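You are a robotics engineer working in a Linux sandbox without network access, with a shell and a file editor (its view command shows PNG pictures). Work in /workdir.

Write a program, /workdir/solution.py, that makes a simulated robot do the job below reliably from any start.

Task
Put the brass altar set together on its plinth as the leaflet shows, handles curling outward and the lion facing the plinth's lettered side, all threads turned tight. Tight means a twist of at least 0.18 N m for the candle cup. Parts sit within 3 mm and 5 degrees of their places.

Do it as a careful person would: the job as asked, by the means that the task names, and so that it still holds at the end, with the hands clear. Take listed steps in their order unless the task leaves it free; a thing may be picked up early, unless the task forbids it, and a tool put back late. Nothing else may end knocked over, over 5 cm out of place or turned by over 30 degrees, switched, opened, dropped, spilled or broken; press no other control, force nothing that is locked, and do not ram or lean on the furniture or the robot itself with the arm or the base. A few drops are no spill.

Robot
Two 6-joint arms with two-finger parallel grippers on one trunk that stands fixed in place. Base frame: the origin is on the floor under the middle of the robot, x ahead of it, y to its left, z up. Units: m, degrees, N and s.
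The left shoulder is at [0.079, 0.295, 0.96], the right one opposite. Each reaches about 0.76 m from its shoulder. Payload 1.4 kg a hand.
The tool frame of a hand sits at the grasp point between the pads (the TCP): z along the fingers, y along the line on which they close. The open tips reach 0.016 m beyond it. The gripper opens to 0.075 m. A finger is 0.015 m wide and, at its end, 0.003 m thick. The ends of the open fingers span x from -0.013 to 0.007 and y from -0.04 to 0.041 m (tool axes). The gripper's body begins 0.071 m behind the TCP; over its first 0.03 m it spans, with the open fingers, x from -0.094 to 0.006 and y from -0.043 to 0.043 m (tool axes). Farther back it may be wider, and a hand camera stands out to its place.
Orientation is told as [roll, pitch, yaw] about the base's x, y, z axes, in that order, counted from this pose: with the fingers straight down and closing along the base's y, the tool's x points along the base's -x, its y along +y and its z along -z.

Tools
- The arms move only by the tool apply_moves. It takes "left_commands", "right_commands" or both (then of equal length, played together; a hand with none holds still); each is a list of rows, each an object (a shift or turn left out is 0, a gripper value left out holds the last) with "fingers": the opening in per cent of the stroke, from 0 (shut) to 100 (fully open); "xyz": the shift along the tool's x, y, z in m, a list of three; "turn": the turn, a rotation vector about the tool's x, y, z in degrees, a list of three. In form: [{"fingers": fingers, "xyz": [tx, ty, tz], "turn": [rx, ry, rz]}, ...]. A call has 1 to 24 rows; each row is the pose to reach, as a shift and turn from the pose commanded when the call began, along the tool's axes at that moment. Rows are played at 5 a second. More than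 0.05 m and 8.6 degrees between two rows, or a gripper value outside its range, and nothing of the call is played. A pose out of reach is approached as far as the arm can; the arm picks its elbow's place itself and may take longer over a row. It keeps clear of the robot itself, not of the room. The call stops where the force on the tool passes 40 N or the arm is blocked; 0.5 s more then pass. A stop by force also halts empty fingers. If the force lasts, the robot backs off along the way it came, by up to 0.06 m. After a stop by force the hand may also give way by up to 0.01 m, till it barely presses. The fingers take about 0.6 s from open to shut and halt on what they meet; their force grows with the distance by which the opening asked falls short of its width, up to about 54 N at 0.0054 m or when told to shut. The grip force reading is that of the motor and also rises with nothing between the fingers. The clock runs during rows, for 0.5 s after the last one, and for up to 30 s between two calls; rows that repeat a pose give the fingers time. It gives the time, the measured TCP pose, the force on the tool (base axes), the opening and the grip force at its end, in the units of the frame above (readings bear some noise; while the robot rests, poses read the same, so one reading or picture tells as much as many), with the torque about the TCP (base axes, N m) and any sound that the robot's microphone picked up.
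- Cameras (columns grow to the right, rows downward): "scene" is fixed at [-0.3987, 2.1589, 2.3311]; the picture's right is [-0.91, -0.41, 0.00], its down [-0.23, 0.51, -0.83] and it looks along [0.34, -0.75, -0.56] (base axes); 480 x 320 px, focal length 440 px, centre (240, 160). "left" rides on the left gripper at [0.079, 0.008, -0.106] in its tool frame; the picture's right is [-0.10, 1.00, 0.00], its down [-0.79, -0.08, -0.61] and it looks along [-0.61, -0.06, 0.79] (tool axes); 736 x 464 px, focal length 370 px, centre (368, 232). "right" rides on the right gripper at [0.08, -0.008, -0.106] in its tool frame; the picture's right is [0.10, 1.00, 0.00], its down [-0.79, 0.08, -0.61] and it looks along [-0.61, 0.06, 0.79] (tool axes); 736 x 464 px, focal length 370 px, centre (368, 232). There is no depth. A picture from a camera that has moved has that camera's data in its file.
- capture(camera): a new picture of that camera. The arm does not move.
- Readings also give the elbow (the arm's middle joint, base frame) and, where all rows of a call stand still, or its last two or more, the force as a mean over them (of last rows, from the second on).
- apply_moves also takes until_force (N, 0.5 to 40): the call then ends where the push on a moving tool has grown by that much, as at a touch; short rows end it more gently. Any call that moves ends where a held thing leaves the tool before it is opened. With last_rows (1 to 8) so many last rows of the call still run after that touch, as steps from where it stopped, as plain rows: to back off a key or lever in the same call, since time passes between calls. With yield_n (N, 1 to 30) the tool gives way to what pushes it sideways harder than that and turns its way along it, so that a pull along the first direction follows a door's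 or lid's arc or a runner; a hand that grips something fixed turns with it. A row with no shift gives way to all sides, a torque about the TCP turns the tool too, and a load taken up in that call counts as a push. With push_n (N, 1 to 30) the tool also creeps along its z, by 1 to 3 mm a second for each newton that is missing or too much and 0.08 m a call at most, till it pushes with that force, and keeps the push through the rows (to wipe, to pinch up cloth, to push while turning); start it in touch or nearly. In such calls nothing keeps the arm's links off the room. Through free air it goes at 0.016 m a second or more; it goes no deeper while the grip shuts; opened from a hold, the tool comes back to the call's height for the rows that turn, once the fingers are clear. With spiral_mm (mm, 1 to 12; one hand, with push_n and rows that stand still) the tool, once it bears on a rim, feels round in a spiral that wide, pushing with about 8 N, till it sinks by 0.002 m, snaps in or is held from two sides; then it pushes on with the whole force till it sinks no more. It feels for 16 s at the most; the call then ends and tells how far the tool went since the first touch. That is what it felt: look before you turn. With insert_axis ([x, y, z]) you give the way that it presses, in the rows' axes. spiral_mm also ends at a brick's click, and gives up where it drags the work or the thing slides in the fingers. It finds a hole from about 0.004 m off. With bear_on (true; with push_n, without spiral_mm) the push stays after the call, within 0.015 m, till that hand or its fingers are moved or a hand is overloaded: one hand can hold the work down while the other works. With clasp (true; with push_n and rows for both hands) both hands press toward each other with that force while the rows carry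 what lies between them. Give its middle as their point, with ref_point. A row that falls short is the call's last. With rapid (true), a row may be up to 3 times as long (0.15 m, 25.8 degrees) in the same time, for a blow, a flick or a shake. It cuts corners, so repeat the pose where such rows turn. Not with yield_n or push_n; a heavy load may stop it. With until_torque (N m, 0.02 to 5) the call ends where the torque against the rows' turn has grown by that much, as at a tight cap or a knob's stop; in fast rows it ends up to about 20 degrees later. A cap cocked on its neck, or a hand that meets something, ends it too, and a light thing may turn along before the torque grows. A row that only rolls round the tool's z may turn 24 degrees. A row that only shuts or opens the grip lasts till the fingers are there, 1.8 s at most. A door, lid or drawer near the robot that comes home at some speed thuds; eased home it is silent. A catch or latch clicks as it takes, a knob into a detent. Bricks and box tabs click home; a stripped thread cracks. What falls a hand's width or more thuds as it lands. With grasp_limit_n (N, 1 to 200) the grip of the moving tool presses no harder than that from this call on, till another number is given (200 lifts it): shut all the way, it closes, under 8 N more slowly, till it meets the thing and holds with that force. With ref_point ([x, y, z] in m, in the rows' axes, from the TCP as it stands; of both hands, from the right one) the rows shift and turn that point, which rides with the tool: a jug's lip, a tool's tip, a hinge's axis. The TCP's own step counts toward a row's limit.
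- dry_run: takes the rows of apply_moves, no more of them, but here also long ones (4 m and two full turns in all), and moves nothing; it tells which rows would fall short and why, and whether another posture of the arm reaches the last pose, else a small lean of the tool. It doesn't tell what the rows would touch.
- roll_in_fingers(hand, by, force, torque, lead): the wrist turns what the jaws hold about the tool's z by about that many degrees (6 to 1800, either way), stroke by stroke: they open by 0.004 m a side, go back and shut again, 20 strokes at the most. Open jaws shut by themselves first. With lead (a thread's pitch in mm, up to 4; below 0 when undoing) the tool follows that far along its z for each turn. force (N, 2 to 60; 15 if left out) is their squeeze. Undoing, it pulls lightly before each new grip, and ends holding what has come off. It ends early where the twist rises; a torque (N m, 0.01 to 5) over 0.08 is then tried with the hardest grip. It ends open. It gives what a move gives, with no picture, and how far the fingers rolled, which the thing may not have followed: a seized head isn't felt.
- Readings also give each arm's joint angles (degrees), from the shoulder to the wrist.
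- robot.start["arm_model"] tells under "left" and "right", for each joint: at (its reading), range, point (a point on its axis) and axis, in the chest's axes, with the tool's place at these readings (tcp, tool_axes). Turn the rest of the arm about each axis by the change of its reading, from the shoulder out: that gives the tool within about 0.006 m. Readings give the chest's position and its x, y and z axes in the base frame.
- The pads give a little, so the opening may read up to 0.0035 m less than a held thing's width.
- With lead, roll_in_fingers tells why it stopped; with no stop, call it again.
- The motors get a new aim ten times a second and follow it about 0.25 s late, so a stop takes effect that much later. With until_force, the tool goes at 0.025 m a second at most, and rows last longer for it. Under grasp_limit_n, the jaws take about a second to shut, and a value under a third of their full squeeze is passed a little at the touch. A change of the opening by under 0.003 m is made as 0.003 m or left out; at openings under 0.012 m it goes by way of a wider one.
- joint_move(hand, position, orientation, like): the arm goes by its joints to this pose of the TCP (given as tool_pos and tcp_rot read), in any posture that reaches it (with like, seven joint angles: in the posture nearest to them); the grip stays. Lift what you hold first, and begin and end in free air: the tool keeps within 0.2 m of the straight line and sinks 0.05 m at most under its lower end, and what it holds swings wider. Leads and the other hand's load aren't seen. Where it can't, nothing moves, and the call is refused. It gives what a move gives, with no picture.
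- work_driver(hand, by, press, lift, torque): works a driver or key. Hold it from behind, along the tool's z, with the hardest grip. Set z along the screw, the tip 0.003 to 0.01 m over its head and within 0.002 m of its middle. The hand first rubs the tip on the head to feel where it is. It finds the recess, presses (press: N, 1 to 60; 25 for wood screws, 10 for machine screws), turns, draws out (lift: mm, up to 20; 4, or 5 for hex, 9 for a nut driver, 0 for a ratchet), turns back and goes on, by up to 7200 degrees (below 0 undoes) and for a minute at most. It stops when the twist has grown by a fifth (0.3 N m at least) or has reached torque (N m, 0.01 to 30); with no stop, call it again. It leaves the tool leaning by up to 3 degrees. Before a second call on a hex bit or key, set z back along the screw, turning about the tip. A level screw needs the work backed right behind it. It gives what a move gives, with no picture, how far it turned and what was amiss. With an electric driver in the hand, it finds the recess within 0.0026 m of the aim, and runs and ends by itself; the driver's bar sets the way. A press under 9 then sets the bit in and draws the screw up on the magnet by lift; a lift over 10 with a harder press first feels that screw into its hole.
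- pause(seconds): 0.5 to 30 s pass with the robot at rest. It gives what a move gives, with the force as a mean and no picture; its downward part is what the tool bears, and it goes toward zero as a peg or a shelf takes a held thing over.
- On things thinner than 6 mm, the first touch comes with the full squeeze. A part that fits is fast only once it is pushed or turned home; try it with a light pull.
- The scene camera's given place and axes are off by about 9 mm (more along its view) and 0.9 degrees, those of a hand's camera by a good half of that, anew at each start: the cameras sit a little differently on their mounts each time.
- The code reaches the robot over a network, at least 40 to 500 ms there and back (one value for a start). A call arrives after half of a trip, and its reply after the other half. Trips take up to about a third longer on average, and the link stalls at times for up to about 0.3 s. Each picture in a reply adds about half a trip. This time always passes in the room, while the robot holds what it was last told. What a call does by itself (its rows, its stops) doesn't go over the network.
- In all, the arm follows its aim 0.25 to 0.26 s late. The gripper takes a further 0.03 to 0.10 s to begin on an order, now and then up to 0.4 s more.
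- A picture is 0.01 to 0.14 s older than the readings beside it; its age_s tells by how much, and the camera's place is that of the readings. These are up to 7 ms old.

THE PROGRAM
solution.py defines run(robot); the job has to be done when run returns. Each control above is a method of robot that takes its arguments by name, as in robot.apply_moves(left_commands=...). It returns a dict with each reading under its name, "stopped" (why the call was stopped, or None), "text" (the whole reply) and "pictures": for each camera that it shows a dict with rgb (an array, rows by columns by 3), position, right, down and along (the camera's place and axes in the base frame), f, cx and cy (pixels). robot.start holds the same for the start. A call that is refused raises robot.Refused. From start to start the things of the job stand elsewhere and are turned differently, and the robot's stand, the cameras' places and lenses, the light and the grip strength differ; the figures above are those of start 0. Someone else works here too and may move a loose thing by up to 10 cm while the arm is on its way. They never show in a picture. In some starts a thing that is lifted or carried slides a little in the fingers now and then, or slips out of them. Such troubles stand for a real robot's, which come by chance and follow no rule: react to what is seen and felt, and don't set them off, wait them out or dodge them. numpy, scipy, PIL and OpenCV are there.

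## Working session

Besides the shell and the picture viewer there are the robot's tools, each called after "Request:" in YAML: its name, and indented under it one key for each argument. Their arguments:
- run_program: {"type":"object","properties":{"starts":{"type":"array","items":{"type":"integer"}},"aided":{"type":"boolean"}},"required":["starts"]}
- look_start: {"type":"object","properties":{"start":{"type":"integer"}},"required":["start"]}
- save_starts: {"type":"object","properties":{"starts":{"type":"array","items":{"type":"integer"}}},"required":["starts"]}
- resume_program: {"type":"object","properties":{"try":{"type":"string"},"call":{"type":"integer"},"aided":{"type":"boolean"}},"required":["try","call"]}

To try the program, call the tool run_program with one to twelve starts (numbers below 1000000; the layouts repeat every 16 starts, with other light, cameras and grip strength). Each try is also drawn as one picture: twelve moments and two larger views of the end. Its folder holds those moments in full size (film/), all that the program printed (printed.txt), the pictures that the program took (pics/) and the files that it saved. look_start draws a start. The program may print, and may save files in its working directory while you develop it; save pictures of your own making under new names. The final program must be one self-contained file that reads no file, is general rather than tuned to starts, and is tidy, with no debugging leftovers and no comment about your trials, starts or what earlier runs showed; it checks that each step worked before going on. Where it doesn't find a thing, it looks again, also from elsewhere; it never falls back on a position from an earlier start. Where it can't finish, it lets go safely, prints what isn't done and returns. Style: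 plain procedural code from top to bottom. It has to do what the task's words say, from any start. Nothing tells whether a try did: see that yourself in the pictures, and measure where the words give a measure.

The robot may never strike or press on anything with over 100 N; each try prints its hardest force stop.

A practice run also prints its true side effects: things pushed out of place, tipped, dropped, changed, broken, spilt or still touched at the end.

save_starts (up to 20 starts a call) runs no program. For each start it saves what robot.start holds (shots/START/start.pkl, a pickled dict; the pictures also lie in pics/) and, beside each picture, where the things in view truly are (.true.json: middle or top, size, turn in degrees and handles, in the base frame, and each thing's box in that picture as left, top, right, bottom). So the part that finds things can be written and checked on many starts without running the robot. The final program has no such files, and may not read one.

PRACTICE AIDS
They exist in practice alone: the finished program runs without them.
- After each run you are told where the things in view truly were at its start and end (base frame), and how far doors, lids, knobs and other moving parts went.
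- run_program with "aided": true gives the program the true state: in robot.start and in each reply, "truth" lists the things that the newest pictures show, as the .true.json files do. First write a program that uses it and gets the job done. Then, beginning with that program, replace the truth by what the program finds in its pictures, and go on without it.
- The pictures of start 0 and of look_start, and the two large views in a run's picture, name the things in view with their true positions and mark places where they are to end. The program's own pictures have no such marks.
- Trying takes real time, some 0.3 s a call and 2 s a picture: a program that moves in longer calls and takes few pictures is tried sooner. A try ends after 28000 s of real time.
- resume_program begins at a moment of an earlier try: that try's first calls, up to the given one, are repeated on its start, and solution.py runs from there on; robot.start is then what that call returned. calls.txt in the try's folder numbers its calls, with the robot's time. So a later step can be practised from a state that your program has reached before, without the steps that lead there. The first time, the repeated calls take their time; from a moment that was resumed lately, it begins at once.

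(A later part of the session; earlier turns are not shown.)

```bash
cd /workdir; cat dev/p5_motion.py dev/p6_scene.py
```

```text
# ---------------------------------------------------------------- clearance


def hand_spheres(opening):
    """Centres, radii and wanted extra room of spheres that fill a hand, in its tool frame."""
    levels, spheres = np.array(FINGER), []
    for z in (14.7, 10, 4, -3, -12, -23, -36, -50):
        back, front, inner, outer = (np.interp(z, levels[:, 0], levels[:, k]) for k in range(1, 5))
        r = (outer - inner) / 2
        for x in np.linspace(back + r - 1, front - r + 1, min(6, int((front - back) / max(4, 2.2 * r)) + 1)):
            spheres += [(x, k * (opening / MM / 2 + inner + r), z, r, (14.7 - z) / 20) for k in (-1, 1)]
    wide = max(30, opening / MM / 2 + 12)
    spheres += [(x, y, -76, 19, 5) for x in np.linspace(-78, -8, 4) for y in np.linspace(-wide, wide, 5)]
    spheres += [(-44, 0, z, 32, 6) for z in (-105, -135, -166)] + [(x, 0, -125, 9, 5) for x in (0, 16, 32, 48, 64)]
    spheres += [(85, 0, -118, 24, 4)]
    spheres = np.array(spheres) * MM
    return spheres[:, :3], spheres[:, 3], spheres[:, 4]


def coarse_skin(kind, spacing=0.009):
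    skin = MODELS[kind]["skin"]
    return skin[np.unique(np.floor(skin / spacing), axis=0, return_index=True)[1]]


def arm_spheres(hand, q, opening, load=None):
    """World centres (poses x spheres x 3) and padded radii for an arm, its hand and points that it carries."""
    frames = joint_frames(hand, q)
    centres, radii, extra = hand_spheres(opening)
    links = [apply(frames[1], [(0, 0, z) for z in (0.12, 0.19, 0.264)]),
             apply(frames[2], [(x, 0, 0.06) for x in np.linspace(0.03, 0.245, 6)]),
             apply(frames[3], [(0.04, 0, 0.03), (0.074, 0, 0.045)]), apply(frames[4], [(0, 0, 0)])]
    load = np.zeros((0, 3)) if load is None else load
    points = np.concatenate(links + [apply(frames[-1], np.vstack([centres, load]))], 1)
    return points, np.r_[np.full(12, 0.048), radii + extra, np.full(len(load), 1.5 * MM)]


def carried(hand):
    name = held(hand)
    return name and apply(FRAMES[name]["rel"], coarse_skin(FRAMES[name]["kind"]))


def room_from_things(points, radii, names, furniture=True):
    """How far each sphere is from the table, the robot's trunk and the named things, up to a few centimetres."""
    room = np.maximum(points[..., 0] - 0.15, points[..., 2] - STATE["chest"][2, 3] + 0.05) - radii
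    room = np.minimum(room, np.hypot(points[..., 0], points[..., 1]) - 0.1 - radii)
    room = np.minimum(room, points[..., 2] - table_height() - radii) if furniture else np.ones(room.shape)
    radii = np.broadcast_to(radii, room.shape)
    for name in names:
        model, W = FRAMES[name]["model"], world(name)
        middle, size = apply(W, (model["low"] + model["high"]) / 2), np.linalg.norm(model["high"] - model["low"]) / 2
        near = np.sum((points - middle) ** 2, -1) < (size + radii + 0.03) ** 2
        if near.any():
            room[near] = np.minimum(room[near], model_distance(model, apply(inverse(W), points[near])) - radii[near])
    return room


def room_between(points, radii, other_points, other_radii):
    room = np.full(points.shape[:-1], 1.0)
    near = ((points > other_points.min(0) - 0.12) & (points < other_points.max(0) + 0.12)).all(-1)
    if near.any():
        d, k = cKDTree(other_points).query(points[near], 6)
        room[near] = (d - other_radii[k]).min(1) - np.broadcast_to(radii, room.shape)[near]
    return room


def clearance(hand, q, opening, load=None, skip=(), mind_other=True):
    """The least room round an arm for each row of joint angles."""
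    points, radii = arm_spheres(hand, q, opening, load)
    room = room_from_things(points, radii, [name for name in obstacles() if name not in skip]).min(1)
    lens = apply(joint_frames(hand, q)[-1], [(0.085, 0, -0.118), (0, 0, 0)])
    room = np.minimum(room, np.linalg.norm(lens[:, :, None] - points[:, None, :9], axis=3).min((1, 2)) - 0.075)
    if mind_other:
        there, sizes = arm_spheres(other(hand), joints(other(hand))[None], ARMS[other(hand)]["opening"],
                                   carried(other(hand)))
        room = np.minimum(room, room_between(points, radii, there[0], sizes).min(1) - 0.004)
    return room


# ---------------------------------------------------------------- moves


def play(hand, poses, **options):
    """Lead the tool through the poses; returns why it was stopped, or None."""
    q = solve_joints(hand, np.array(poses))[0] - joint_errors(hand)
    aims, now = joint_frames(hand, q)[-1], read_pose(STATE["reply"], hand)
    for first in range(0, len(aims), 24):
        twists = [to_twist(inverse(now) @ T) for T in aims[first:first + 24]]
        rows = [dict(xyz=x[:3].tolist(), turn=np.degrees(x[3:]).tolist()) for x in twists]
        take_readings(STATE["robot"].apply_moves(**{hand + "_commands": rows}, **options))
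        if STATE["reply"]["stopped"]:
            trace("stopped", STATE["reply"]["stopped"][:110])  # DEV
            return STATE["reply"]["stopped"]
        now = aims[first:first + 24][-1]
    return None


def between(A, B, step=0.02, angle=6.0):
    """Poses along the straight way from A to B."""
    distance, degrees = gap(A, B)
    x, count = to_twist(inverse(A) @ B), int(max(distance / step, degrees / angle)) + 1
    return [A @ from_twist(x * (k + 1) / count) for k in range(count)]


def glide(hand, goal, step=0.02, **options):
    """A straight move that has to get through."""
    stopped = play(hand, between(joint_frames(hand, joints(hand))[-1], goal, step), **options)
    if stopped:
        raise Setback("the %s arm was stopped: %s" % (hand, stopped))


def settle(hand, goal, tolerance, tries=5, weights=(1, 1, 1)):
    """Repeat small moves until the joints' friction has let the tool come close to the goal."""
    for _ in range(tries):
        if np.linalg.norm((world(hand) - goal)[:3, 3] * weights) < tolerance and gap(world(hand), goal)[1] < 0.8:
            return
        glide(hand, goal)


def joint_path(hand, corners, step):
    """Joint angles along straight lines in joint space, a row's length apart."""
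    path = []
    for a, b in zip(corners, corners[1:]):
        q = a + np.linspace(0, 1, 81)[:, None] * (b - a)
        T = joint_frames(hand, q)[-1]
        cosine = (np.sum(T[1:, :3, :3] * T[:-1, :3, :3], (1, 2)) - 1) / 2
        rows = np.r_[0, np.cumsum(np.maximum(np.linalg.norm(np.diff(T[:, :3, 3], axis=0), axis=1) / step,
                                             np.degrees(np.arccos(np.clip(cosine, -1, 1))) / 7.5))]
        share = np.interp(np.linspace(0, rows[-1], int(rows[-1]) + 2)[1:], rows, np.linspace(0, 1, 81))
        path += list(a + share[:, None] * (b - a))


def find_path(hand, goal, step):
    """Corners of a free way to the goal's joint angles: direct, or over higher and nearer postures."""
    start, random, load, opening = joints(hand), np.random.default_rng(0), carried(hand), ARMS[hand]["opening"]
    ends = joint_frames(hand, np.array([start, goal]))[-1]
    ends_room = clearance(hand, np.array([start, goal]), opening, load)
    ways = [[start, goal]]
    for k in range(260):
        size = 0.25 + k / 130
        lifts = [np.minimum(random.uniform(0, 0.11) * size, 0.25) * UP
                 - random.uniform(0, 0.06) * size * unit((T - shoulder(hand))[:3, 3] * [1, 1, 0]) for T in ends]
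        vias = [solve_joints(hand, shift(*lift) @ T)[0] for lift, T in zip(lifts, ends)]
        if k % 3 == 2:
            vias.insert(1, np.mean(vias, 0) + size * random.normal([0, -12, 5, 0, 0, 0], [8, 8, 10, 12, 10, 15]))
        ways.append([start] + [np.clip(q, LIMITS[:, 0] + 4, LIMITS[:, 1] - 4) for q in vias] + [goal])
    best = (-1.0, None)
    for corners in ways:
        path = joint_path(hand, corners, step / 2)
        away = np.linalg.norm(joint_frames(hand, path)[-1][:, None, :3, 3] - ends[:, :3, 3], axis=2)
        spare = (clearance(hand, path, opening, load) - np.minimum((ends_room + 0.3 * away).min(1), 0.025)).min()
        if spare > -0.002:
            return corners
        best = max(best, (spare, corners), key=lambda way: way[0])
    if best[0] < -0.012:
        raise Setback("no free way for the %s arm" % hand)
    return best[1]


def travel(hand, goal):
    """Go to a tool pose through free air."""
    step = 0.025 if held(hand) else 0.04
    path = joint_path(hand, find_path(hand, solve_joints(hand, goal)[0], step), step)
    stopped = play(hand, joint_frames(hand, path)[-1])
    if stopped:
        raise Setback("the %s arm was stopped on its way: %s" % (hand, stopped))


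def park(hand):
    """Draw an arm back beside the trunk."""
    rest = shoulder(hand) @ shift(0.13, 0.2 * SIDES[hand], 0.06) @ leaning(30 * SIDES[hand], 0)
    if gap(world(hand), rest)[0] > 0.02:
        travel(hand, rest)


def move_fingers(hand, opening, **options):
    rows = [dict(fingers=float(np.clip(100 * opening / STROKE, 0, 100)))]
    take_readings(STATE["robot"].apply_moves(**{hand + "_commands": rows}, **options))


# ---------------------------------------------------------------- finding the furniture

CELL = 0.004
CELLS = np.stack(np.meshgrid(np.arange(0.16, 0.96, CELL), np.arange(-0.8, 0.8, CELL), indexing="ij"), -1)
JOINT_SPREAD = np.eye(6) * np.radians(1.3) ** 2
MOUNT_SPREAD = spread(6, 4, 6, 0.5, 0.5, 0.5)
ON_TABLE = spread(15, 15, 0.02, 0.02, 0.02, 5)


def table_map(views, paint, height):
    """How much each cell of a level plane over the table looks like a material, over all views that show it."""
    points, total, count = np.dstack([CELLS, np.full(CELLS.shape[:2], table_height() + height)]), 0.0, 0.3
    for view in each(views):
        u = pixels(view, points)
        seen = in_picture(u) * (1.0 - sample(cover(view, own_parts(view["hand"]), 4), u))
        total, count = total + seen * sample(view["paints"][paint], u) / 255, count + seen
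    return np.float32(total / count)


def match_boxes(chart, boxes, yaws):
    """The pose on the table where boxes (x0, x1, y0, y1, weight) gather the highest weighted mean from a map."""
    span = np.arange(-0.24, 0.241, CELL)
    best = (-np.inf, None)
    for yaw in yaws:
        x, y, _ = apply(turn("z", -yaw), np.stack(np.meshgrid(span, span, [0], indexing="ij"), -1)[:, :, 0]).T / MM
        masks = [((x > x0) & (x < x1) & (y > y0) & (y < y1), weight) for x0, x1, y0, y1, weight in boxes]
        score = cv2.filter2D(chart, -1, sum(weight * mask.T / mask.sum() for mask, weight in masks),
                             borderType=cv2.BORDER_CONSTANT)
        at = CELLS.reshape(-1, 2)[score.argmax()]
        best = max(best, (score.max(), shift(*at) @ turn("z", yaw)), key=lambda match: match[0])
    return best


def sight_plinth(views):
    """Pairs of a view and the plinth's pose in it, without trusting the views to agree."""
    boxes = [(-175, 175, -55, 55, 1.3), (-195, 195, -75, 75, -0.6)]
    rough, sightings = match_boxes(table_map(views, "wood", PLINTH_TOP * MM), boxes, range(-180, 0, 4))[1], []
    priors = {"plinth": spread(12, 12, 12, 2, 2, 3)}
    for view in views:
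        put("plinth", world("table") @ rough, "table")
        for scale in (1, 0.3):
            seek([view], ["plinth"], priors, scale)
        share, count, _ = fit([view], ["plinth"], priors)["plinth"]
        if share > 0.6 and count > 90:
            sightings.append((view, world("plinth")))
    return sightings, world("table") @ rough


def find_plinth(views, priors):
    """Find the plinth and tell its lettered side by the rings; the frames in priors are corrected along."""
    good, priors = [], {**priors, "plinth": ON_TABLE * 4}
    for hand in SIDES:
        sightings, rough = sight_plinth([view for view in views if view["hand"] == hand])
        T = T if good else rough
        for view, seen in sightings:
            for _ in each([view]):
                view["slack"] += np.radians(solve_joints(hand, T @ inverse(seen) @ world(hand))[0] - joints(hand))
            good.append(view)
    if not good:
        raise Setback("the plinth is not to be seen")
    put("plinth", T, "table")
    for slack in (2.0, 1.0, 0.5):
        fit(good, ["plinth"], priors, (4.0, 2.5), slack)
    T, shares = world("plinth"), []
    for yaw in (0, 180):
        put("plinth", T @ turn("z", yaw), "table")
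        shares.append(fit(good, ["rings"], {"plinth": ON_TABLE / 100}, (2.0,), 0.5)["rings"][0])
    put("plinth", T @ turn("z", 180 * np.argmax(shares)), "table")
    found = fit(views, ["plinth", "rings"], priors, (5.0, 3.0, 1.6, 0.9), 0.25)
    trace("plinth", len(good), np.array(shares), np.array(list(found.values())).ravel())  # DEV
    if min(found["plinth"][0], found["rings"][0]) < 0.35:
        raise Setback("the plinth is not clearly seen")


def find_furniture(views):
    """The table's top, the leaflet and the block that is screwed to the table."""
    green = cv2.morphologyEx(np.uint8(table_map(views, "green", 0) > 0.6), cv2.MORPH_OPEN, np.ones((7, 7), np.uint8))
    patch = max(cv2.findContours(green, cv2.RETR_EXTERNAL, cv2.CHAIN_APPROX_SIMPLE)[0], key=cv2.contourArea)
    STATE["top"] = CELLS[tuple(cv2.convexHull(patch)[:, 0, ::-1].T)]
    card = [(-97, -60, -210, 210, 1.5), (-130, -101, -210, 210, -1), (-97, -70, -250, 250, -0.5)]
    bar = [(-45, 45, -15, 15, 1.6), (-55, 55, -32, 32, -1.4)]
    free = (np.abs((CELLS - world("plinth")[:2, 3]) @ world("plinth")[:2, :2]) > [0.19, 0.075]).any(-1)
    for kind, height, boxes in (("leaflet", 0, card), ("block", 0.018, bar)):
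        chart = table_map(views, MODELS[kind]["paint"], height) * free
        score, T = match_boxes(chart, boxes, range(-176, 181, 4))
        trace(kind, score, T[:2, 3], heading(T[:, 0]))  # DEV
        if score > 0.25:
            add_frame(kind, "table", T, kind)


def inside_table(points):
    """How far points lie within the table's edge."""
    return -polygon_distance(STATE["top"], points[..., 0], points[..., 1])


# ---------------------------------------------------------------- finding the parts


def missing():
    return [name for name in PARTS if name not in FRAMES]


def support_along(origin, ray, height):
    """Where a ray comes to a height over what lies under it: the plinth or the table."""
    for level in (PLINTH_TOP * MM, 0):
        point = origin + ray * (table_height() + level + height - origin[2]) / min(ray[2], -0.05)
        if level == 0 or (np.abs(apply(inverse(world("plinth")), point)[:2]) < [0.175, 0.055]).all():
            return point - height * UP


def hidden_in(view):
    return cover(view, [name for name in bodies() if name not in ("plinth", "leaflet")], 2)


def blobs(view, paint, hidden):
    """The pixels of each patch of a material that no known thing accounts for."""
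    mask = cv2.morphologyEx(np.uint8(view["paints"][paint] > 128), cv2.MORPH_CLOSE, np.ones((3, 3), np.uint8))
    mask = cv2.morphologyEx(mask & (1 - hidden), cv2.MORPH_OPEN, np.ones((3, 3), np.uint8))
    count, labels, stats, _ = cv2.connectedComponentsWithStats(mask)
    return [np.argwhere(labels == k)[:, ::-1] for k in range(1, count) if stats[k, 4] > 150]


def likenesses(view, blob, hidden, kind):
    """For each way that a kind of part can lie: how well its silhouette can match a blob, and its pose then."""
    model, C, middle, found = MODELS[kind], eye(view), blob.mean(0), []
    ray = C[:3, :3] @ pixel_ray(view["lens"], middle)
    for rest in model["rests"]:
        height = apply(rest, model["centre"])[2]
        foot = support_along(C[:3, 3], ray, height)
        cell = 0.004 * view["lens"][0] / apply(inverse(C), foot + height * UP)[2]
        if cell < 1.5 or inside_table(foot[None])[0] < -0.015:
            continue
        outline_area = cv2.contourArea(cv2.convexHull(np.float32(pixels(view, apply(shift(*foot) @ rest, model["hull"])))))
        if not 0.45 < cv2.contourArea(cv2.convexHull(np.float32(blob))) / outline_area < 1.7:
            continue
        size, grid = 48, middle + cell * (np.stack(np.mgrid[:48, :48], -1) - 23.5)
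        shown = (sample(hidden, grid) == 0) & in_picture(grid)
        poses = shift(*foot) @ headings(kind, rest)
        u = project(view["lens"], apply(inverse(C) @ poses, model["skin"][::1 + len(model["skin"]) // 1500]))

        def raster(points):
            k = np.clip((points - middle) / cell + size / 2, 0, size - 1).astype(int)
            filled = np.zeros((len(points), size, size), bool)
            filled[np.arange(len(points))[:, None], k[..., 0], k[..., 1]] = True
            return filled & shown
        wanted = raster(blob[None])
        filled = raster(u).reshape(len(u), -1)
        offset = middle - filled @ grid.reshape(-1, 2) / (filled.sum(1)[:, None] + 1e-6)
        filled = raster(u + offset[:, None])
        overlap = (filled & wanted).sum((1, 2)) / ((filled | wanted).sum((1, 2)) + 10)
        k = overlap.argmax()
        ray_to_centre = C[:3, :3] @ pixel_ray(view["lens"], middle + offset[k])
        found.append((overlap[k], kind, shift(*support_along(C[:3, 3], ray_to_centre, height) - foot) @ poses[k]))
    return found


def overlap_depth(kind, T, names):
    """How deep a part at a pose would stick in the named things."""
    return -room_from_things(apply(T, MODELS[kind]["skin"][::3]), 0.0, names, furniture=False).min()


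def best_fit(views, name, poses, cov, slack=0.3):
    """Fit a part from each of several poses and leave it at the best. Returns what fit does for it."""
    results, parent = [], FRAMES[name]["parent"]
    for T in poses:
        put(name, T, parent)
        seek(views, [name], {name: cov}, tries=300, rounds=5)
        found = fit([dict(view) for view in views], [name], {name: cov}, slack=slack)[name]
        results.append((found[0] + found[2], found, world(name)))
    _, found, T = max(results, key=lambda result: result[0])
    put(name, T, parent)
    return found


def settle_heading(views, name):
    """Tell the front of the lid and of the censer from their other sides."""
    turns = {"lid": np.arange(0, 360, 30), "censer": np.array([0, 180])}.get(name)
    if turns is not None:
        best_fit(views, name, world(name) @ turn("z", turns), spread(1.5, 1.5, 1.5, 0.5, 0.5, 8))


def identify(views):
    """Look in the views for the parts whose place is not known, and add those that are found."""
    before = None
    while missing() and missing() != before:
        before, guesses = missing(), []
        for view in each(views):
            hidden = hidden_in(view)
            for paint in ("brass", "copper"):
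                kinds = [kind for kind in FOLDS if MODELS[kind]["paint"] == paint and kind in map(PARTS.get, before)]
                for blob in blobs(view, paint, hidden) if kinds else []:
                    found = [like for kind in kinds for like in likenesses(view, blob, hidden, kind) if like[0] > 0.5]
                    if found:
                        guesses.append(sorted(found, key=lambda like: -like[0])[:3])
        for guess in sorted(guesses, key=lambda guess: -guess[0][0]):
            results = []
            for overlap, kind, T in guess:
                name = next((name for name in missing() if PARTS[name] == kind), None)
                if name and overlap > guess[0][0] - 0.08 and overlap_depth(kind, T, obstacles()) < 0.004 \
                        and not taken(apply(T, MODELS[kind]["centre"])):
                    add_frame(name, "table", np.eye(4), kind)
                    share, count, inner = best_fit(views, name, [T], spread(6, 6, 2, 2, 2, 8))
                    trace("  try", name, overlap, lean(T), T[:2, 3], share, count, inner)  # DEV
                    if share > 0.55 and count > 25:
                        results.append((share + inner + overlap, name, world(name)))
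                    del FRAMES[name]
            if results:
                _, name, T = max(results, key=lambda result: result[0])
                add_frame(name, "table", inverse(world("table")) @ T, PARTS[name])
                settle_heading(views, name)


def taken(point):
    return any(np.linalg.norm(apply(world(name), FRAMES[name]["model"]["centre"]) - point) < 0.025
               for name in PARTS if name in FRAMES)


def lay_down(name):
    """Take a part to lie exactly in its nearest rest pose on the table, if it is close to that."""
    T, model = world(name), FRAMES[name]["model"]
    rest = max(model["rests"], key=lambda rest: (symmetries(PARTS[name])[:, :3, :3] @ rest[2, :3] @ T[2, :3]).max())
    down = max(symmetries(PARTS[name])[:, :3, :3] @ rest[2, :3], key=lambda down: down @ T[2, :3])
    centre, height = apply(T, model["centre"]), table_height() + apply(rest, model["centre"])[2]
    if down @ T[2, :3] > np.cos(np.radians(12)) and abs(centre[2] - height) < 0.008:
        R = Rotation.align_vectors([UP], [T[:3, :3] @ down])[0].as_matrix() @ T[:3, :3]
        put(name, pose(R, np.r_[centre[:2], height] - R @ model["centre"]), "table")


def calibrate(views):
    """Find the cameras' mounts, the joints' errors, the furniture and the parts from a round of views."""
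    for hand in SIDES:
        own, mount = [view for view in views if view["hand"] == hand], {hand + " camera": MOUNT_SPREAD}
        seek(own[:3], own_parts(hand)[:2], mount)
        fit(own, own_parts(hand)[:2], mount)
    add_frame("plinth", "table", np.eye(4), "plinth")
    add_frame("rings", "plinth", np.eye(4), "rings")
    priors = {"left": JOINT_SPREAD, "right": JOINT_SPREAD, "table": spread(0.01, 0.01, 15, 0.01, 0.01, 0.01)}
    find_plinth(views, priors)
    find_furniture(views)
    for widths in ((6.0, 4.0, 2.5), (3.0, 1.6, 0.9)):
        identify(views)
        names = [name for name in PARTS if name in FRAMES]
        for name in names:
            lay_down(name)
            priors[name] = spread(15, 15, 0.4, 0.7, 0.7, 5)
        found = fit(views, names + ["plinth", "rings"], {**priors, "plinth": ON_TABLE}, widths, 0.25)
    trace("calibrated", joint_errors("left"), joint_errors("right"), np.array([f[0] for f in found.values()]))  # DEV
    find_furniture(views)
    for name in obstacles():
        put(name, world(name), FRAMES[name]["parent"])


# ---------------------------------------------------------------- looking round

# Where a hand looks from: ahead of and outward from its shoulder, and the azimuth and tilt of its fingers.
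LOOKOUTS = [(0.17, 0.17, 10, 0), (0.33, 0.17, 10, 22), (0.34, -0.05, 0, 22),
            (0.18, -0.05, 0, 0), (0.18, -0.24, -10, 2), (0.33, -0.25, -10, 22)]


def look_round(hand, attempt=0):
    """Views of the table from one hand; each attempt takes them from somewhat different places."""
    side, random, views = SIDES[hand], np.random.default_rng(attempt), []
    park(other(hand))
    for x, y, azimuth, tilt in LOOKOUTS + min(attempt, 2) * random.uniform(-1, 1, (6, 4)) * [0.025, 0.05, 12, 5]:
        goal = shoulder(hand) @ shift(x, side * y, 0.04) @ leaning(side * azimuth, tilt)
        q, margin = solve_joints(hand, goal)
        if margin > 0 and clearance(hand, q[None], ARMS[hand]["opening"], carried(hand))[0] > 0.015:
            travel(hand, goal)
            views.append(look(hand))
    return views
```

```bash
cd /workdir; cat dev/p7_plan.py dev/p9_run.py; cat tmp/sv.py tmp/t1.py tmp/t2.py tmp/t4.py
```

```text
# ---------------------------------------------------------------- grasps and plans

BACK_OFF = 0.055
REGRASP_COST, HANDOVER_COST = 1.0, 1.6


def about_axis(step=15, span=360):
    return turn("z", np.arange(0, span, step))


# For each kind of part, in mm: the point between the pads, frames whose y the fingers may close along, the width
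# there, the places (x, z) on the pads that may take it, and a cost for grips that hold less well.
SIDEWAYS = turn("z", np.array([90, 270]))
GRIPS = {
    "censer": [((0, 0, 88), about_axis(), 57, [(0, 7)], 0)],
    "ash cup": [((0, 0, 40), np.eye(4), 58, [(0, 12), (3.5, 14)], 0), ((0, 0, 18), np.eye(4), 45, [(0, 7)], 0.1)],
    "handle": [((-6, 0, 56), SIDEWAYS, 6.3, [(0, 7), (0, 12), (4, 14)], 0.05),
               ((-3.2, 0, 39), turn("y", -20.5) @ SIDEWAYS, 6.1, [(0, 7), (0, 12), (4, 14)], 0.1),
               ((0.1, 0, 23), SIDEWAYS, 7.2, [(0, 7), (0, 12), (4, 14)], 0.1),
               ((-6, 0, 56), about_axis(180), 14, [(0, 8)], 0), ((-1, 0, 32), about_axis(180), 14, [(0, 8)], 0.05),
               ((8, 0, 78), about_axis(180), 15, [(0, 9)], 0.2),
               ((15.6, 0, 77.2), turn("x", 90) @ about_axis(30), 11.2, [(0, 12), (4, 14)], 0.6)],
    "lid": [((0, -2, 53), SIDEWAYS, 20, [(0, 5)], 0), ((0, 0, 9.5), about_axis(), 58, [(2.5, 11.5)], 0.1)],
    "candlestick": [((0, 0, 83), about_axis(span=90), 15.6, [(0, 7)], 0), ((0, 0, 102), about_axis(span=90), 24, [(0, 7)], 0.15),
                    ((0, 0, 57), about_axis(span=90), 25, [(0, 7)], 0.25)],
    "drip pan": [((0, 0, 10), np.eye(4), 23.8, [(0, 11), (3, 13)], 0), ((0, 0, 6.5), np.eye(4), 72, [(0, 9)], 1.0)],
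    "candle cup": [((0, 0, 25), np.eye(4), 29.5, [(0, 7), (2, 11)], 0), ((0, 0, 18.5), turn("x", 90), 37, [(0, 8)], 0.6)],
}


def opening_for(width):
    return min(STROKE, width + (0.016 if width > 0.01 else 0.009))


def grasps_of(kind):
    """Tool poses in a part's frame at which the hand clears it, with their widths and costs."""
    model, grasps = MODELS[kind], []
    if "grasps" in model:
        return model["grasps"]
    for centre, frames, width, spots, cost in GRIPS[kind]:
        for x, z in spots:
            T = combine(shift(*np.array(centre) * MM), frames, turn("y", np.arange(0, 181, 10)), about_axis(180),
                        shift(-x * MM, 0, -z * MM))
            clear = np.ones(len(T), bool)
            for opening, back, least in ((width * MM, 0, -1.6), *((opening_for(width * MM), b, 0.8) for b in (0, 0.012, 0.03))):
                points, radii, extra = hand_spheres(opening)
                room = model_distance(model, apply(T @ shift(z=-back), points).reshape(-1, 3)).reshape(len(T), -1) - radii
                clear &= (room - 0.5 * extra * (least > 0)).min(1) > least * MM
            grasps += [(grasp, width * MM, cost + 0.04 * max(0, z - 10)) for grasp in T[clear]]
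    model["grasps"] = [np.array(column) for column in zip(*grasps)]
    return model["grasps"]


def stance_costs(hand, tools, widths, name, lift):
    """What it costs a hand to come to each of the tool poses from behind, and to leave it upward."""
    costs = np.full(len(tools), np.inf)
    index = np.nonzero(solve_joints(hand, tools)[1] > 3)[0]
    T = tools[index]
    q, margin = solve_joints(hand, np.stack([T, T @ shift(z=-0.02), T @ shift(z=-BACK_OFF), shift(z=lift) @ T], 1))
    for width in np.unique(widths[index]):
        chosen = np.nonzero((widths[index] == width) & (margin.min(1) > 3))[0]
        for k in np.array_split(chosen, len(chosen) // 300 + 1) if len(chosen) else []:
            room = clearance(hand, q[k].reshape(-1, 6), opening_for(width), None, [name], False).reshape(-1, 4).min(1)
            cost = 1.5 * np.exp((3 - margin[k].min(1)) / 5) + 1.5 * np.exp(-np.maximum(room, -0.002) / 0.0015)
            costs[index[k]] = np.where(room > -0.0005, cost, np.inf)
    return costs


def station_costs(name, poses, grasps, lift, top=None):
    """The cost of holding a part at each pose, for each of its like turns, each hand and each grasp."""
    tools, widths, costs = grasps
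    like = symmetries(PARTS[name])
    result = np.full((len(poses), len(like), 2, len(tools)), np.inf)
    T = like[:, None] @ tools
    usable = np.nonzero(apply(poses[0] @ T, [(0.085, 0, -0.118), (-0.044, 0, -0.15)])[..., 2].min(-1) > table_height() + 0.025)
    T = (poses[:, None] @ T[usable]).reshape(-1, 4, 4)
    for side, hand in enumerate(SIDES):
        cost = stance_costs(hand, T, np.tile(widths[usable[1]], len(poses)), name, lift)
        result[:, usable[0], side, usable[1]] = cost.reshape(len(poses), -1) + costs[usable[1]]
    return result.reshape(len(poses), len(like), -1)


def free_spots(name, count=9):
    """Roomy places on the table, within easy reach, to put a part down on."""
    model = MODELS[PARTS[name]]
    radius = np.linalg.norm((model["hull"] - model["centre"])[:, :None if lean(world(name)) > 30 else 2], axis=1).max()
    spots = np.c_[CELLS[::4, ::4].reshape(-1, 2), np.full(CELLS[::4, ::4, 0].size, table_height())]
    spots = spots[inside_table(spots) > radius + 0.025]
    skins = np.vstack([apply(world(body), FRAMES[body]["model"]["skin"][::2]) for body in obstacles() if body != name])
    room = cKDTree(skins[:, :2]).query(spots[:, :2])[0] - radius
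    reach = np.array([np.linalg.norm(spots[:, :2] - shoulder(hand)[:2, 3], axis=1) for hand in SIDES])
    worth = np.minimum(room, 0.05) - 0.35 * np.abs(reach.min(0) - 0.4) - 0.08 * reach.max(0)
    chosen = []
    for k in np.argsort(-worth):
        if len(chosen) < count and room[k] > 0.012 and all(np.linalg.norm(spots[k] - spot) > 0.08 for spot in chosen):
            chosen.append(spots[k])
    return chosen


def nearest_rest(name):
    like, up = symmetries(PARTS[name])[:, :3, :3], world(name)[2, :3]
    return max(MODELS[PARTS[name]]["rests"], key=lambda rest: (like @ rest[2, :3] @ up).max())


def with_regrasps(ends, table):
    """Least costs between each grip and the ends when the part may be put down and taken anew, and where."""
    costs = ends
    for _ in range(3):
        through = table + REGRASP_COST + (table + costs).min(1, keepdims=True)
        costs = np.minimum(ends, through.min(0))
    return costs, through.argmin(0)


def meeting(name, grips):
    """A pose in the air at which the left and the right hand can both hold a part by these (grasp, width)."""
    a, b = grips[0][0][:3, 2], grips[1][0][:3, 2]
    y = unit(b - a)
    x = unit(np.cross(y, grips[0][0][:3, :2] @ [1, 0.37]))
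    middle = pose(np.array([x, y, np.cross(x, y)]).T, (grips[0][0] + grips[1][0])[:3, 3] / 2)
    places = shift(*np.meshgrid([0.36, 0.43, 0.5], [-0.15, 0, 0.12], table_height() + np.array([0.13, 0.19, 0.25])))
    places = places.reshape(-1, 4, 4)
    poses = combine(places[inside_table(places[:, :3, 3]) > 0.05], turn("y", np.arange(0, 360, 20)), inverse(middle))
    costs = 2 * (apply(poses, middle[None, :3, 3])[:, 0, 2] - table_height())
    for hand, (grasp, width) in zip(SIDES, grips):
        k = np.isfinite(costs)
        costs[k] += stance_costs(hand, poses[k] @ grasp, np.full(k.sum(), width), name, 0.01)
    for k in np.argsort(costs)[:6]:
        arms = [arm_spheres(hand, solve_joints(hand, poses[k] @ grasp)[0][None], opening_for(width))
                for hand, (grasp, width) in zip(SIDES, grips)]
        room = room_from_things(apply(poses[k], coarse_skin(PARTS[name])), 0.0, [b for b in obstacles() if b != name]).min()
        if costs[k] < 1.5 and room > 0.025 and room_between(*arms[0], arms[1][0][0], arms[1][1]).min() > 0:
            return poses[k]
    return None


def best_handover(name, grasps, before, after, bound):
    """The cheapest way to pass a part between the hands: giver's grip, taker's grip and grasp, and the part's pose."""
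    tools, widths, _ = grasps
    count, like = len(tools), symmetries(PARTS[name])[::1 + FOLDS[PARTS[name]] // 12]
    total = before[:, None] + after + HANDOVER_COST
    total[:count, :count] = total[count:, count:] = np.inf
    givers, takers = np.nonzero(total < bound)
    tried = 0
    for k in np.argsort(total[givers, takers])[:6000]:
        giver, taker = givers[k] % count, takers[k] % count
        turned = like @ tools[taker]
        turned = turned[turned[:, :3, 2] @ tools[giver][:3, 2] < 0.3]
        if not len(turned):
            continue
        (mine, r, e), (theirs, s, f) = (hand_spheres(opening_for(widths[n])) for n in (giver, taker))
        apart = np.linalg.norm(apply(turned, theirs)[:, :, None] - apply(tools[giver], mine), axis=3)
        room = (apart - (r + e) - (s + f)[:, None]).min((1, 2))
        if room.max() > 0.004:
            grips = [(tools[giver], widths[giver]), (turned[room.argmax()], widths[taker])]
            T, tried = meeting(name, grips if givers[k] < count else grips[::-1]), tried + 1
            if T is not None:
                return givers[k], takers[k], grips[1][0], T
            if tried > 60:
                break
    return None


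def goal_of(name):
    return world(PLACES[name][0]) @ PLACES[name][1]


def plan(name, thorough=True):
    """The first move of the cheapest way to bring a part to its place: who takes it how, and where to."""
    kind, holder, like = PARTS[name], FRAMES[name]["parent"], symmetries(PARTS[name])
    grasps = grasps_of(kind)
    if holder in SIDES:
        extra = (inverse(FRAMES[name]["rel"]), ARMS[holder]["width"], ARMS[holder]["grip cost"])
        grasps = [np.concatenate([column, [value]]) for column, value in zip(grasps, extra)]
    count = len(grasps[0])
    shunned = np.zeros(2 * count)
    for failed, hand, k in STATE["failures"]:
        shunned[count * (hand == "right") + k % count] += 0.5 * (failed == name)
    if holder in SIDES:
        start = np.full((1, 2 * count), np.inf)
        start[0, count * (holder == "right") + count - 1] = 0
    else:
        start = station_costs(name, world(name)[None], grasps, 0.025)[0] + shunned
    goal = station_costs(name, goal_of(name)[None], grasps, PLACES[name][2] + 0.02)[0]
    goal = goal + np.tile(0.3 * np.abs(lean(grasps[0]) - 135) / 45, 2)
    ends, handover = goal.min(0), None
    costs = ends
    if thorough and (start.min(0) + ends).min() > REGRASP_COST + 0.4:
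        rests = [rest for rest in MODELS[kind]["rests"] if lean(rest) < 1 and kind != "handle" or rest is nearest_rest(name)]
        poses = [combine(shift(*np.transpose(free_spots(name))), headings(kind, rest, 20)) for rest in rests]
        stations = np.concatenate([station_costs(name, some, grasps, 0.025) for some in poses])
        poses, table = np.concatenate(poses), stations.min(1)
        costs, spot = with_regrasps(ends, table)
        handover = best_handover(name, grasps, with_regrasps(start.min(0), table)[0], costs, (start.min(0) + costs).min())
        if handover:
            ends = np.where(np.arange(2 * count) == handover[0], HANDOVER_COST + costs[handover[1]], np.inf)
            costs, spot = with_regrasps(ends, table)
    n = (start.min(0) + costs).argmin()
    move = dict(cost=start[:, n].min() + costs[n], hand=list(SIDES)[n // count], number=n % count,
                grasp=like[start[:, n].argmin()] @ grasps[0][n % count], width=grasps[1][n % count],
                grip_cost=grasps[2][n % count])
    back = inverse(like[start[:, n].argmin()])
    if costs[n] < ends[n]:
        return dict(move, to="table", pose=poses[spot[n]] @ like[stations[spot[n], :, n].argmin()] @ back)
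    if handover:
        k = handover[1] % count
        return dict(move, to="other hand", pose=handover[3] @ back, then=dict(
            hand=other(move["hand"]), number=k, grasp=inverse(back) @ handover[2], width=grasps[1][k], grip_cost=grasps[2][k]))
    return dict(move, to="place", pose=goal_of(name) @ like[goal[:, n].argmin()] @ back)


def run(robot):
    import pickle
    build_models(); set_up_arms(Spy(robot))
    for h in SIDES: move_fingers(h,STROKE)
    V=look_round('left')+look_round('right')
    pickle.dump(([dict(rgb=v['rgb'],hand=v['hand'],readings=v['readings']) for v in V],dict(robot.start)),open('survey.pkl','wb'))
    trace(len(V))
import os; os.environ['OPENBLAS_NUM_THREADS']='1'
import sys,pickle,types,glob,time
os.system('python3 /workdir/dev/build.py')
sys.path.insert(0,'/workdir/tmp')
from sol import *
import devtools; devtools.LOG['echo']=True
from truth import truth
def load(s,run='007'):
    V,d=pickle.load(open(f'/workdir/data/survey{s}.pkl','rb'))
    if not MODELS: build_models()
    FRAMES.clear(); set_up_arms(types.SimpleNamespace(start=d))
    return [make_view(v['rgb'],v['hand'],v['readings']) for v in V]
def sheet(ims,out,cols):
    ims=list(ims)
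    while len(ims)%cols: ims.append(np.zeros_like(ims[0]))
    cv2.imwrite(out,np.vstack([np.hstack(ims[r:r+cols]) for r in range(0,len(ims),cols)]))
def half(i,f=0.62): return cv2.resize(i[::-1,::-1],None,fx=f,fy=f,interpolation=cv2.INTER_AREA)
def draw(v,names=None,sc=1):
    it=each([v]); next(it); im=cv2.resize(v['rgb'][:,:,::-1],None,fx=sc,fy=sc,interpolation=cv2.INTER_CUBIC)
    for n in names or bodies():
        l=outline(v,n,2.5)
        if l:
            for u,o in zip(l['u'],l['outer']): cv2.circle(im,tuple(np.int32(((u+0.5)*sc-0.5)*16)),8*sc//2+4,(255,255,0) if o else (255,0,255),-1,cv2.LINE_AA,4)
    stage(STATE['readings']); return im
def true_poses(T):
    out=[]
    for t in T:
        k=[k for k in list(FOLDS)+['plinth'] if k in t['name']]
        if not k: continue
        k=k[0]; c=shift(*t['centre'])
        if k=='handle': P=c@turn('z',t['yaw'])@turn('x',t['tilt'])@shift(-.0059,0,-.0415)
        elif k=='candle cup' and t['tilt']>20: P=c@turn('z',t['yaw']-90)@turn('x',t['tilt'])@shift(0,0,-.0185)
        else: P=c@turn('z',t['yaw'])@shift(0,0,-t['size'][2]/2)
        out.append((k,P))
    return out
def compare(s):
    P=true_poses(truth(s)); A=[p for k,p in P if k=='plinth'][0]; X=A@inverse(world('plinth')); o=[]
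    for n in PARTS:
        if n not in FRAMES: o.append(n+' MISSING'); continue
        k=PARTS[n]; W=X@world(n); c=MODELS[k]['centre']
        p=min([p for kk,p in P if kk==k],key=lambda p:np.linalg.norm(apply(p,c)-apply(W,c)))
        a=np.degrees(np.arccos(np.clip(p[:3,2]@W[:3,2],-1,1))) if FOLDS[k]>4 else min(gap(p,W@S)[1] for S in symmetries(k))
        o.append('%s %s %.0f'%(n[:3] if k!='candle cup' else 'cup',','.join('%.0f'%x for x in 1e3*(apply(W,c)-apply(p,c))),a))
    print(s,'plinth off',1e3*(world('plinth')-A)[:3,3],' | '.join(o))
def restore(s):
    V=load(s); F,sl,top=pickle.load(open(f'/workdir/tmp/st{s}.pkl','rb'))
    for n,f in F.items(): FRAMES[n]=dict(f,model=MODELS.get(f['kind']))
    for v,x in zip(V,sl): v['slack']=x
    STATE['top']=top; stage(STATE['readings']); return V
def true_scene(s):
    d=pickle.load(open(f'/workdir/shots/{s}/start.pkl','rb'))
    if not MODELS: build_models()
    FRAMES.clear(); set_up_arms(types.SimpleNamespace(start=d)); STATE['failures']=[]
    P=true_poses(truth(s))
    for k,T in P:
        n=k if k in PARTS or k=='plinth' else (k+' 1' if k+' 1' not in FRAMES else k+' 2')
        add_frame(n,'table',inverse(world('table'))@T,k)
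    add_frame('rings','plinth',np.eye(4),'rings')
    p=world('plinth'); front=min(min(world(n)[0,3] for n in PARTS if n in FRAMES)-0.01,p[0,3]-0.2)
    STATE['top']=np.array([[front,-0.52],[0.95,-0.52],[0.95,0.75],[front,0.75]])
    add_frame('leaflet','table',shift(max(p[0,3]+0.23,max(world(n)[0,3] for n in PARTS if n in FRAMES and abs(world(n)[1,3]-0.24)<0.24)+0.15),0.24),'leaflet')
    for n in PARTS:
        if n in FRAMES: lay_down(n)
from sv import *
devtools.LOG['echo']=False; devtools.LOG['f']=open('tmp/tr%s.txt'%sys.argv[1],'w')
for s in map(int,sys.argv[1:]):
    V=load(s); t=time.time(); trace('== start',s)
    try: calibrate(V)
    except Setback as e: print(s,e); continue
    compare(s); print('  ',round(time.time()-t),[(n,np.round(world(n)[:2,3],2).tolist(),round(heading(world(n)[:,0]))) for n in ('block','leaflet') if n in FRAMES],flush=True)
    pickle.dump(({n:{k:x for k,x in f.items() if k!='model'} for n,f in FRAMES.items()},[v['slack'] for v in V],STATE['top']),open(f'tmp/st{s}.pkl','wb'))
from sv import *
s=int(sys.argv[1])
V=load(s); ims=[]
for hand in SIDES:
    own, mount = [view for view in V if view["hand"] == hand], {hand + " camera": MOUNT_SPREAD}
    seek(own[:3], own_parts(hand)[:2], mount); fit(own, own_parts(hand)[:2], mount)
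add_frame("plinth", "table", np.eye(4), "plinth"); add_frame("rings", "plinth", np.eye(4), "rings")
for h in SIDES:
    S,r=sight_plinth([v for v in V if v['hand']==h]); print(h,r[:3,3],heading(r[:,0]))
    for v,T in S:
        put('plinth',T,'table'); print('  ',to_twist(inverse(r)@T)*np.r_[1e3,1e3,1e3,57,57,57]); ims.append(half(draw(v,['plinth','rings']),0.55))
sheet(ims,'tmp/m2.png',3)
from sv import *
for s in map(int,sys.argv[1:]):
    true_scene(s); out=[]; t0=time.time()
    for n in PARTS:
        if n not in FRAMES: add_frame(n,'table',shift(0.6,-0.35),PARTS[n])
        o=n+':'
        for it in range(5):
            m=plan(n); h=m['hand']
            if not np.isfinite(m['cost']): o+=' FAIL'; break
            a=180-lean(world(n)@m['grasp']); b=180-lean(m['pose']@m['grasp'])
            o+=' %s%.1f w%.0f %.0f>%s%.0f'%(h[0].upper(),m['cost'],m['width']*1e3,a,m['to'][0],b)
            if m['to']=='place': break
            if m['to']=='table': put(n,m['pose'],'table')
            else:
                k=m['then']; put(n,world(k['hand'])@inverse(k['grasp']),k['hand']); ARMS[k['hand']].update({'width':k['width'],'grip cost':k['grip_cost']})
        put(n,goal_of(n)@(shift(z=0.008) if 'candle cup' in n else np.eye(4)),PLACES[n][0]); out.append(o)
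    print(s,round(time.time()-t0),' | '.join(out).replace('candlestick','st').replace('candle ','').replace('drip ',''),flush=True)
print({k:len(grasps_of(k)[0]) for k in FOLDS})
```

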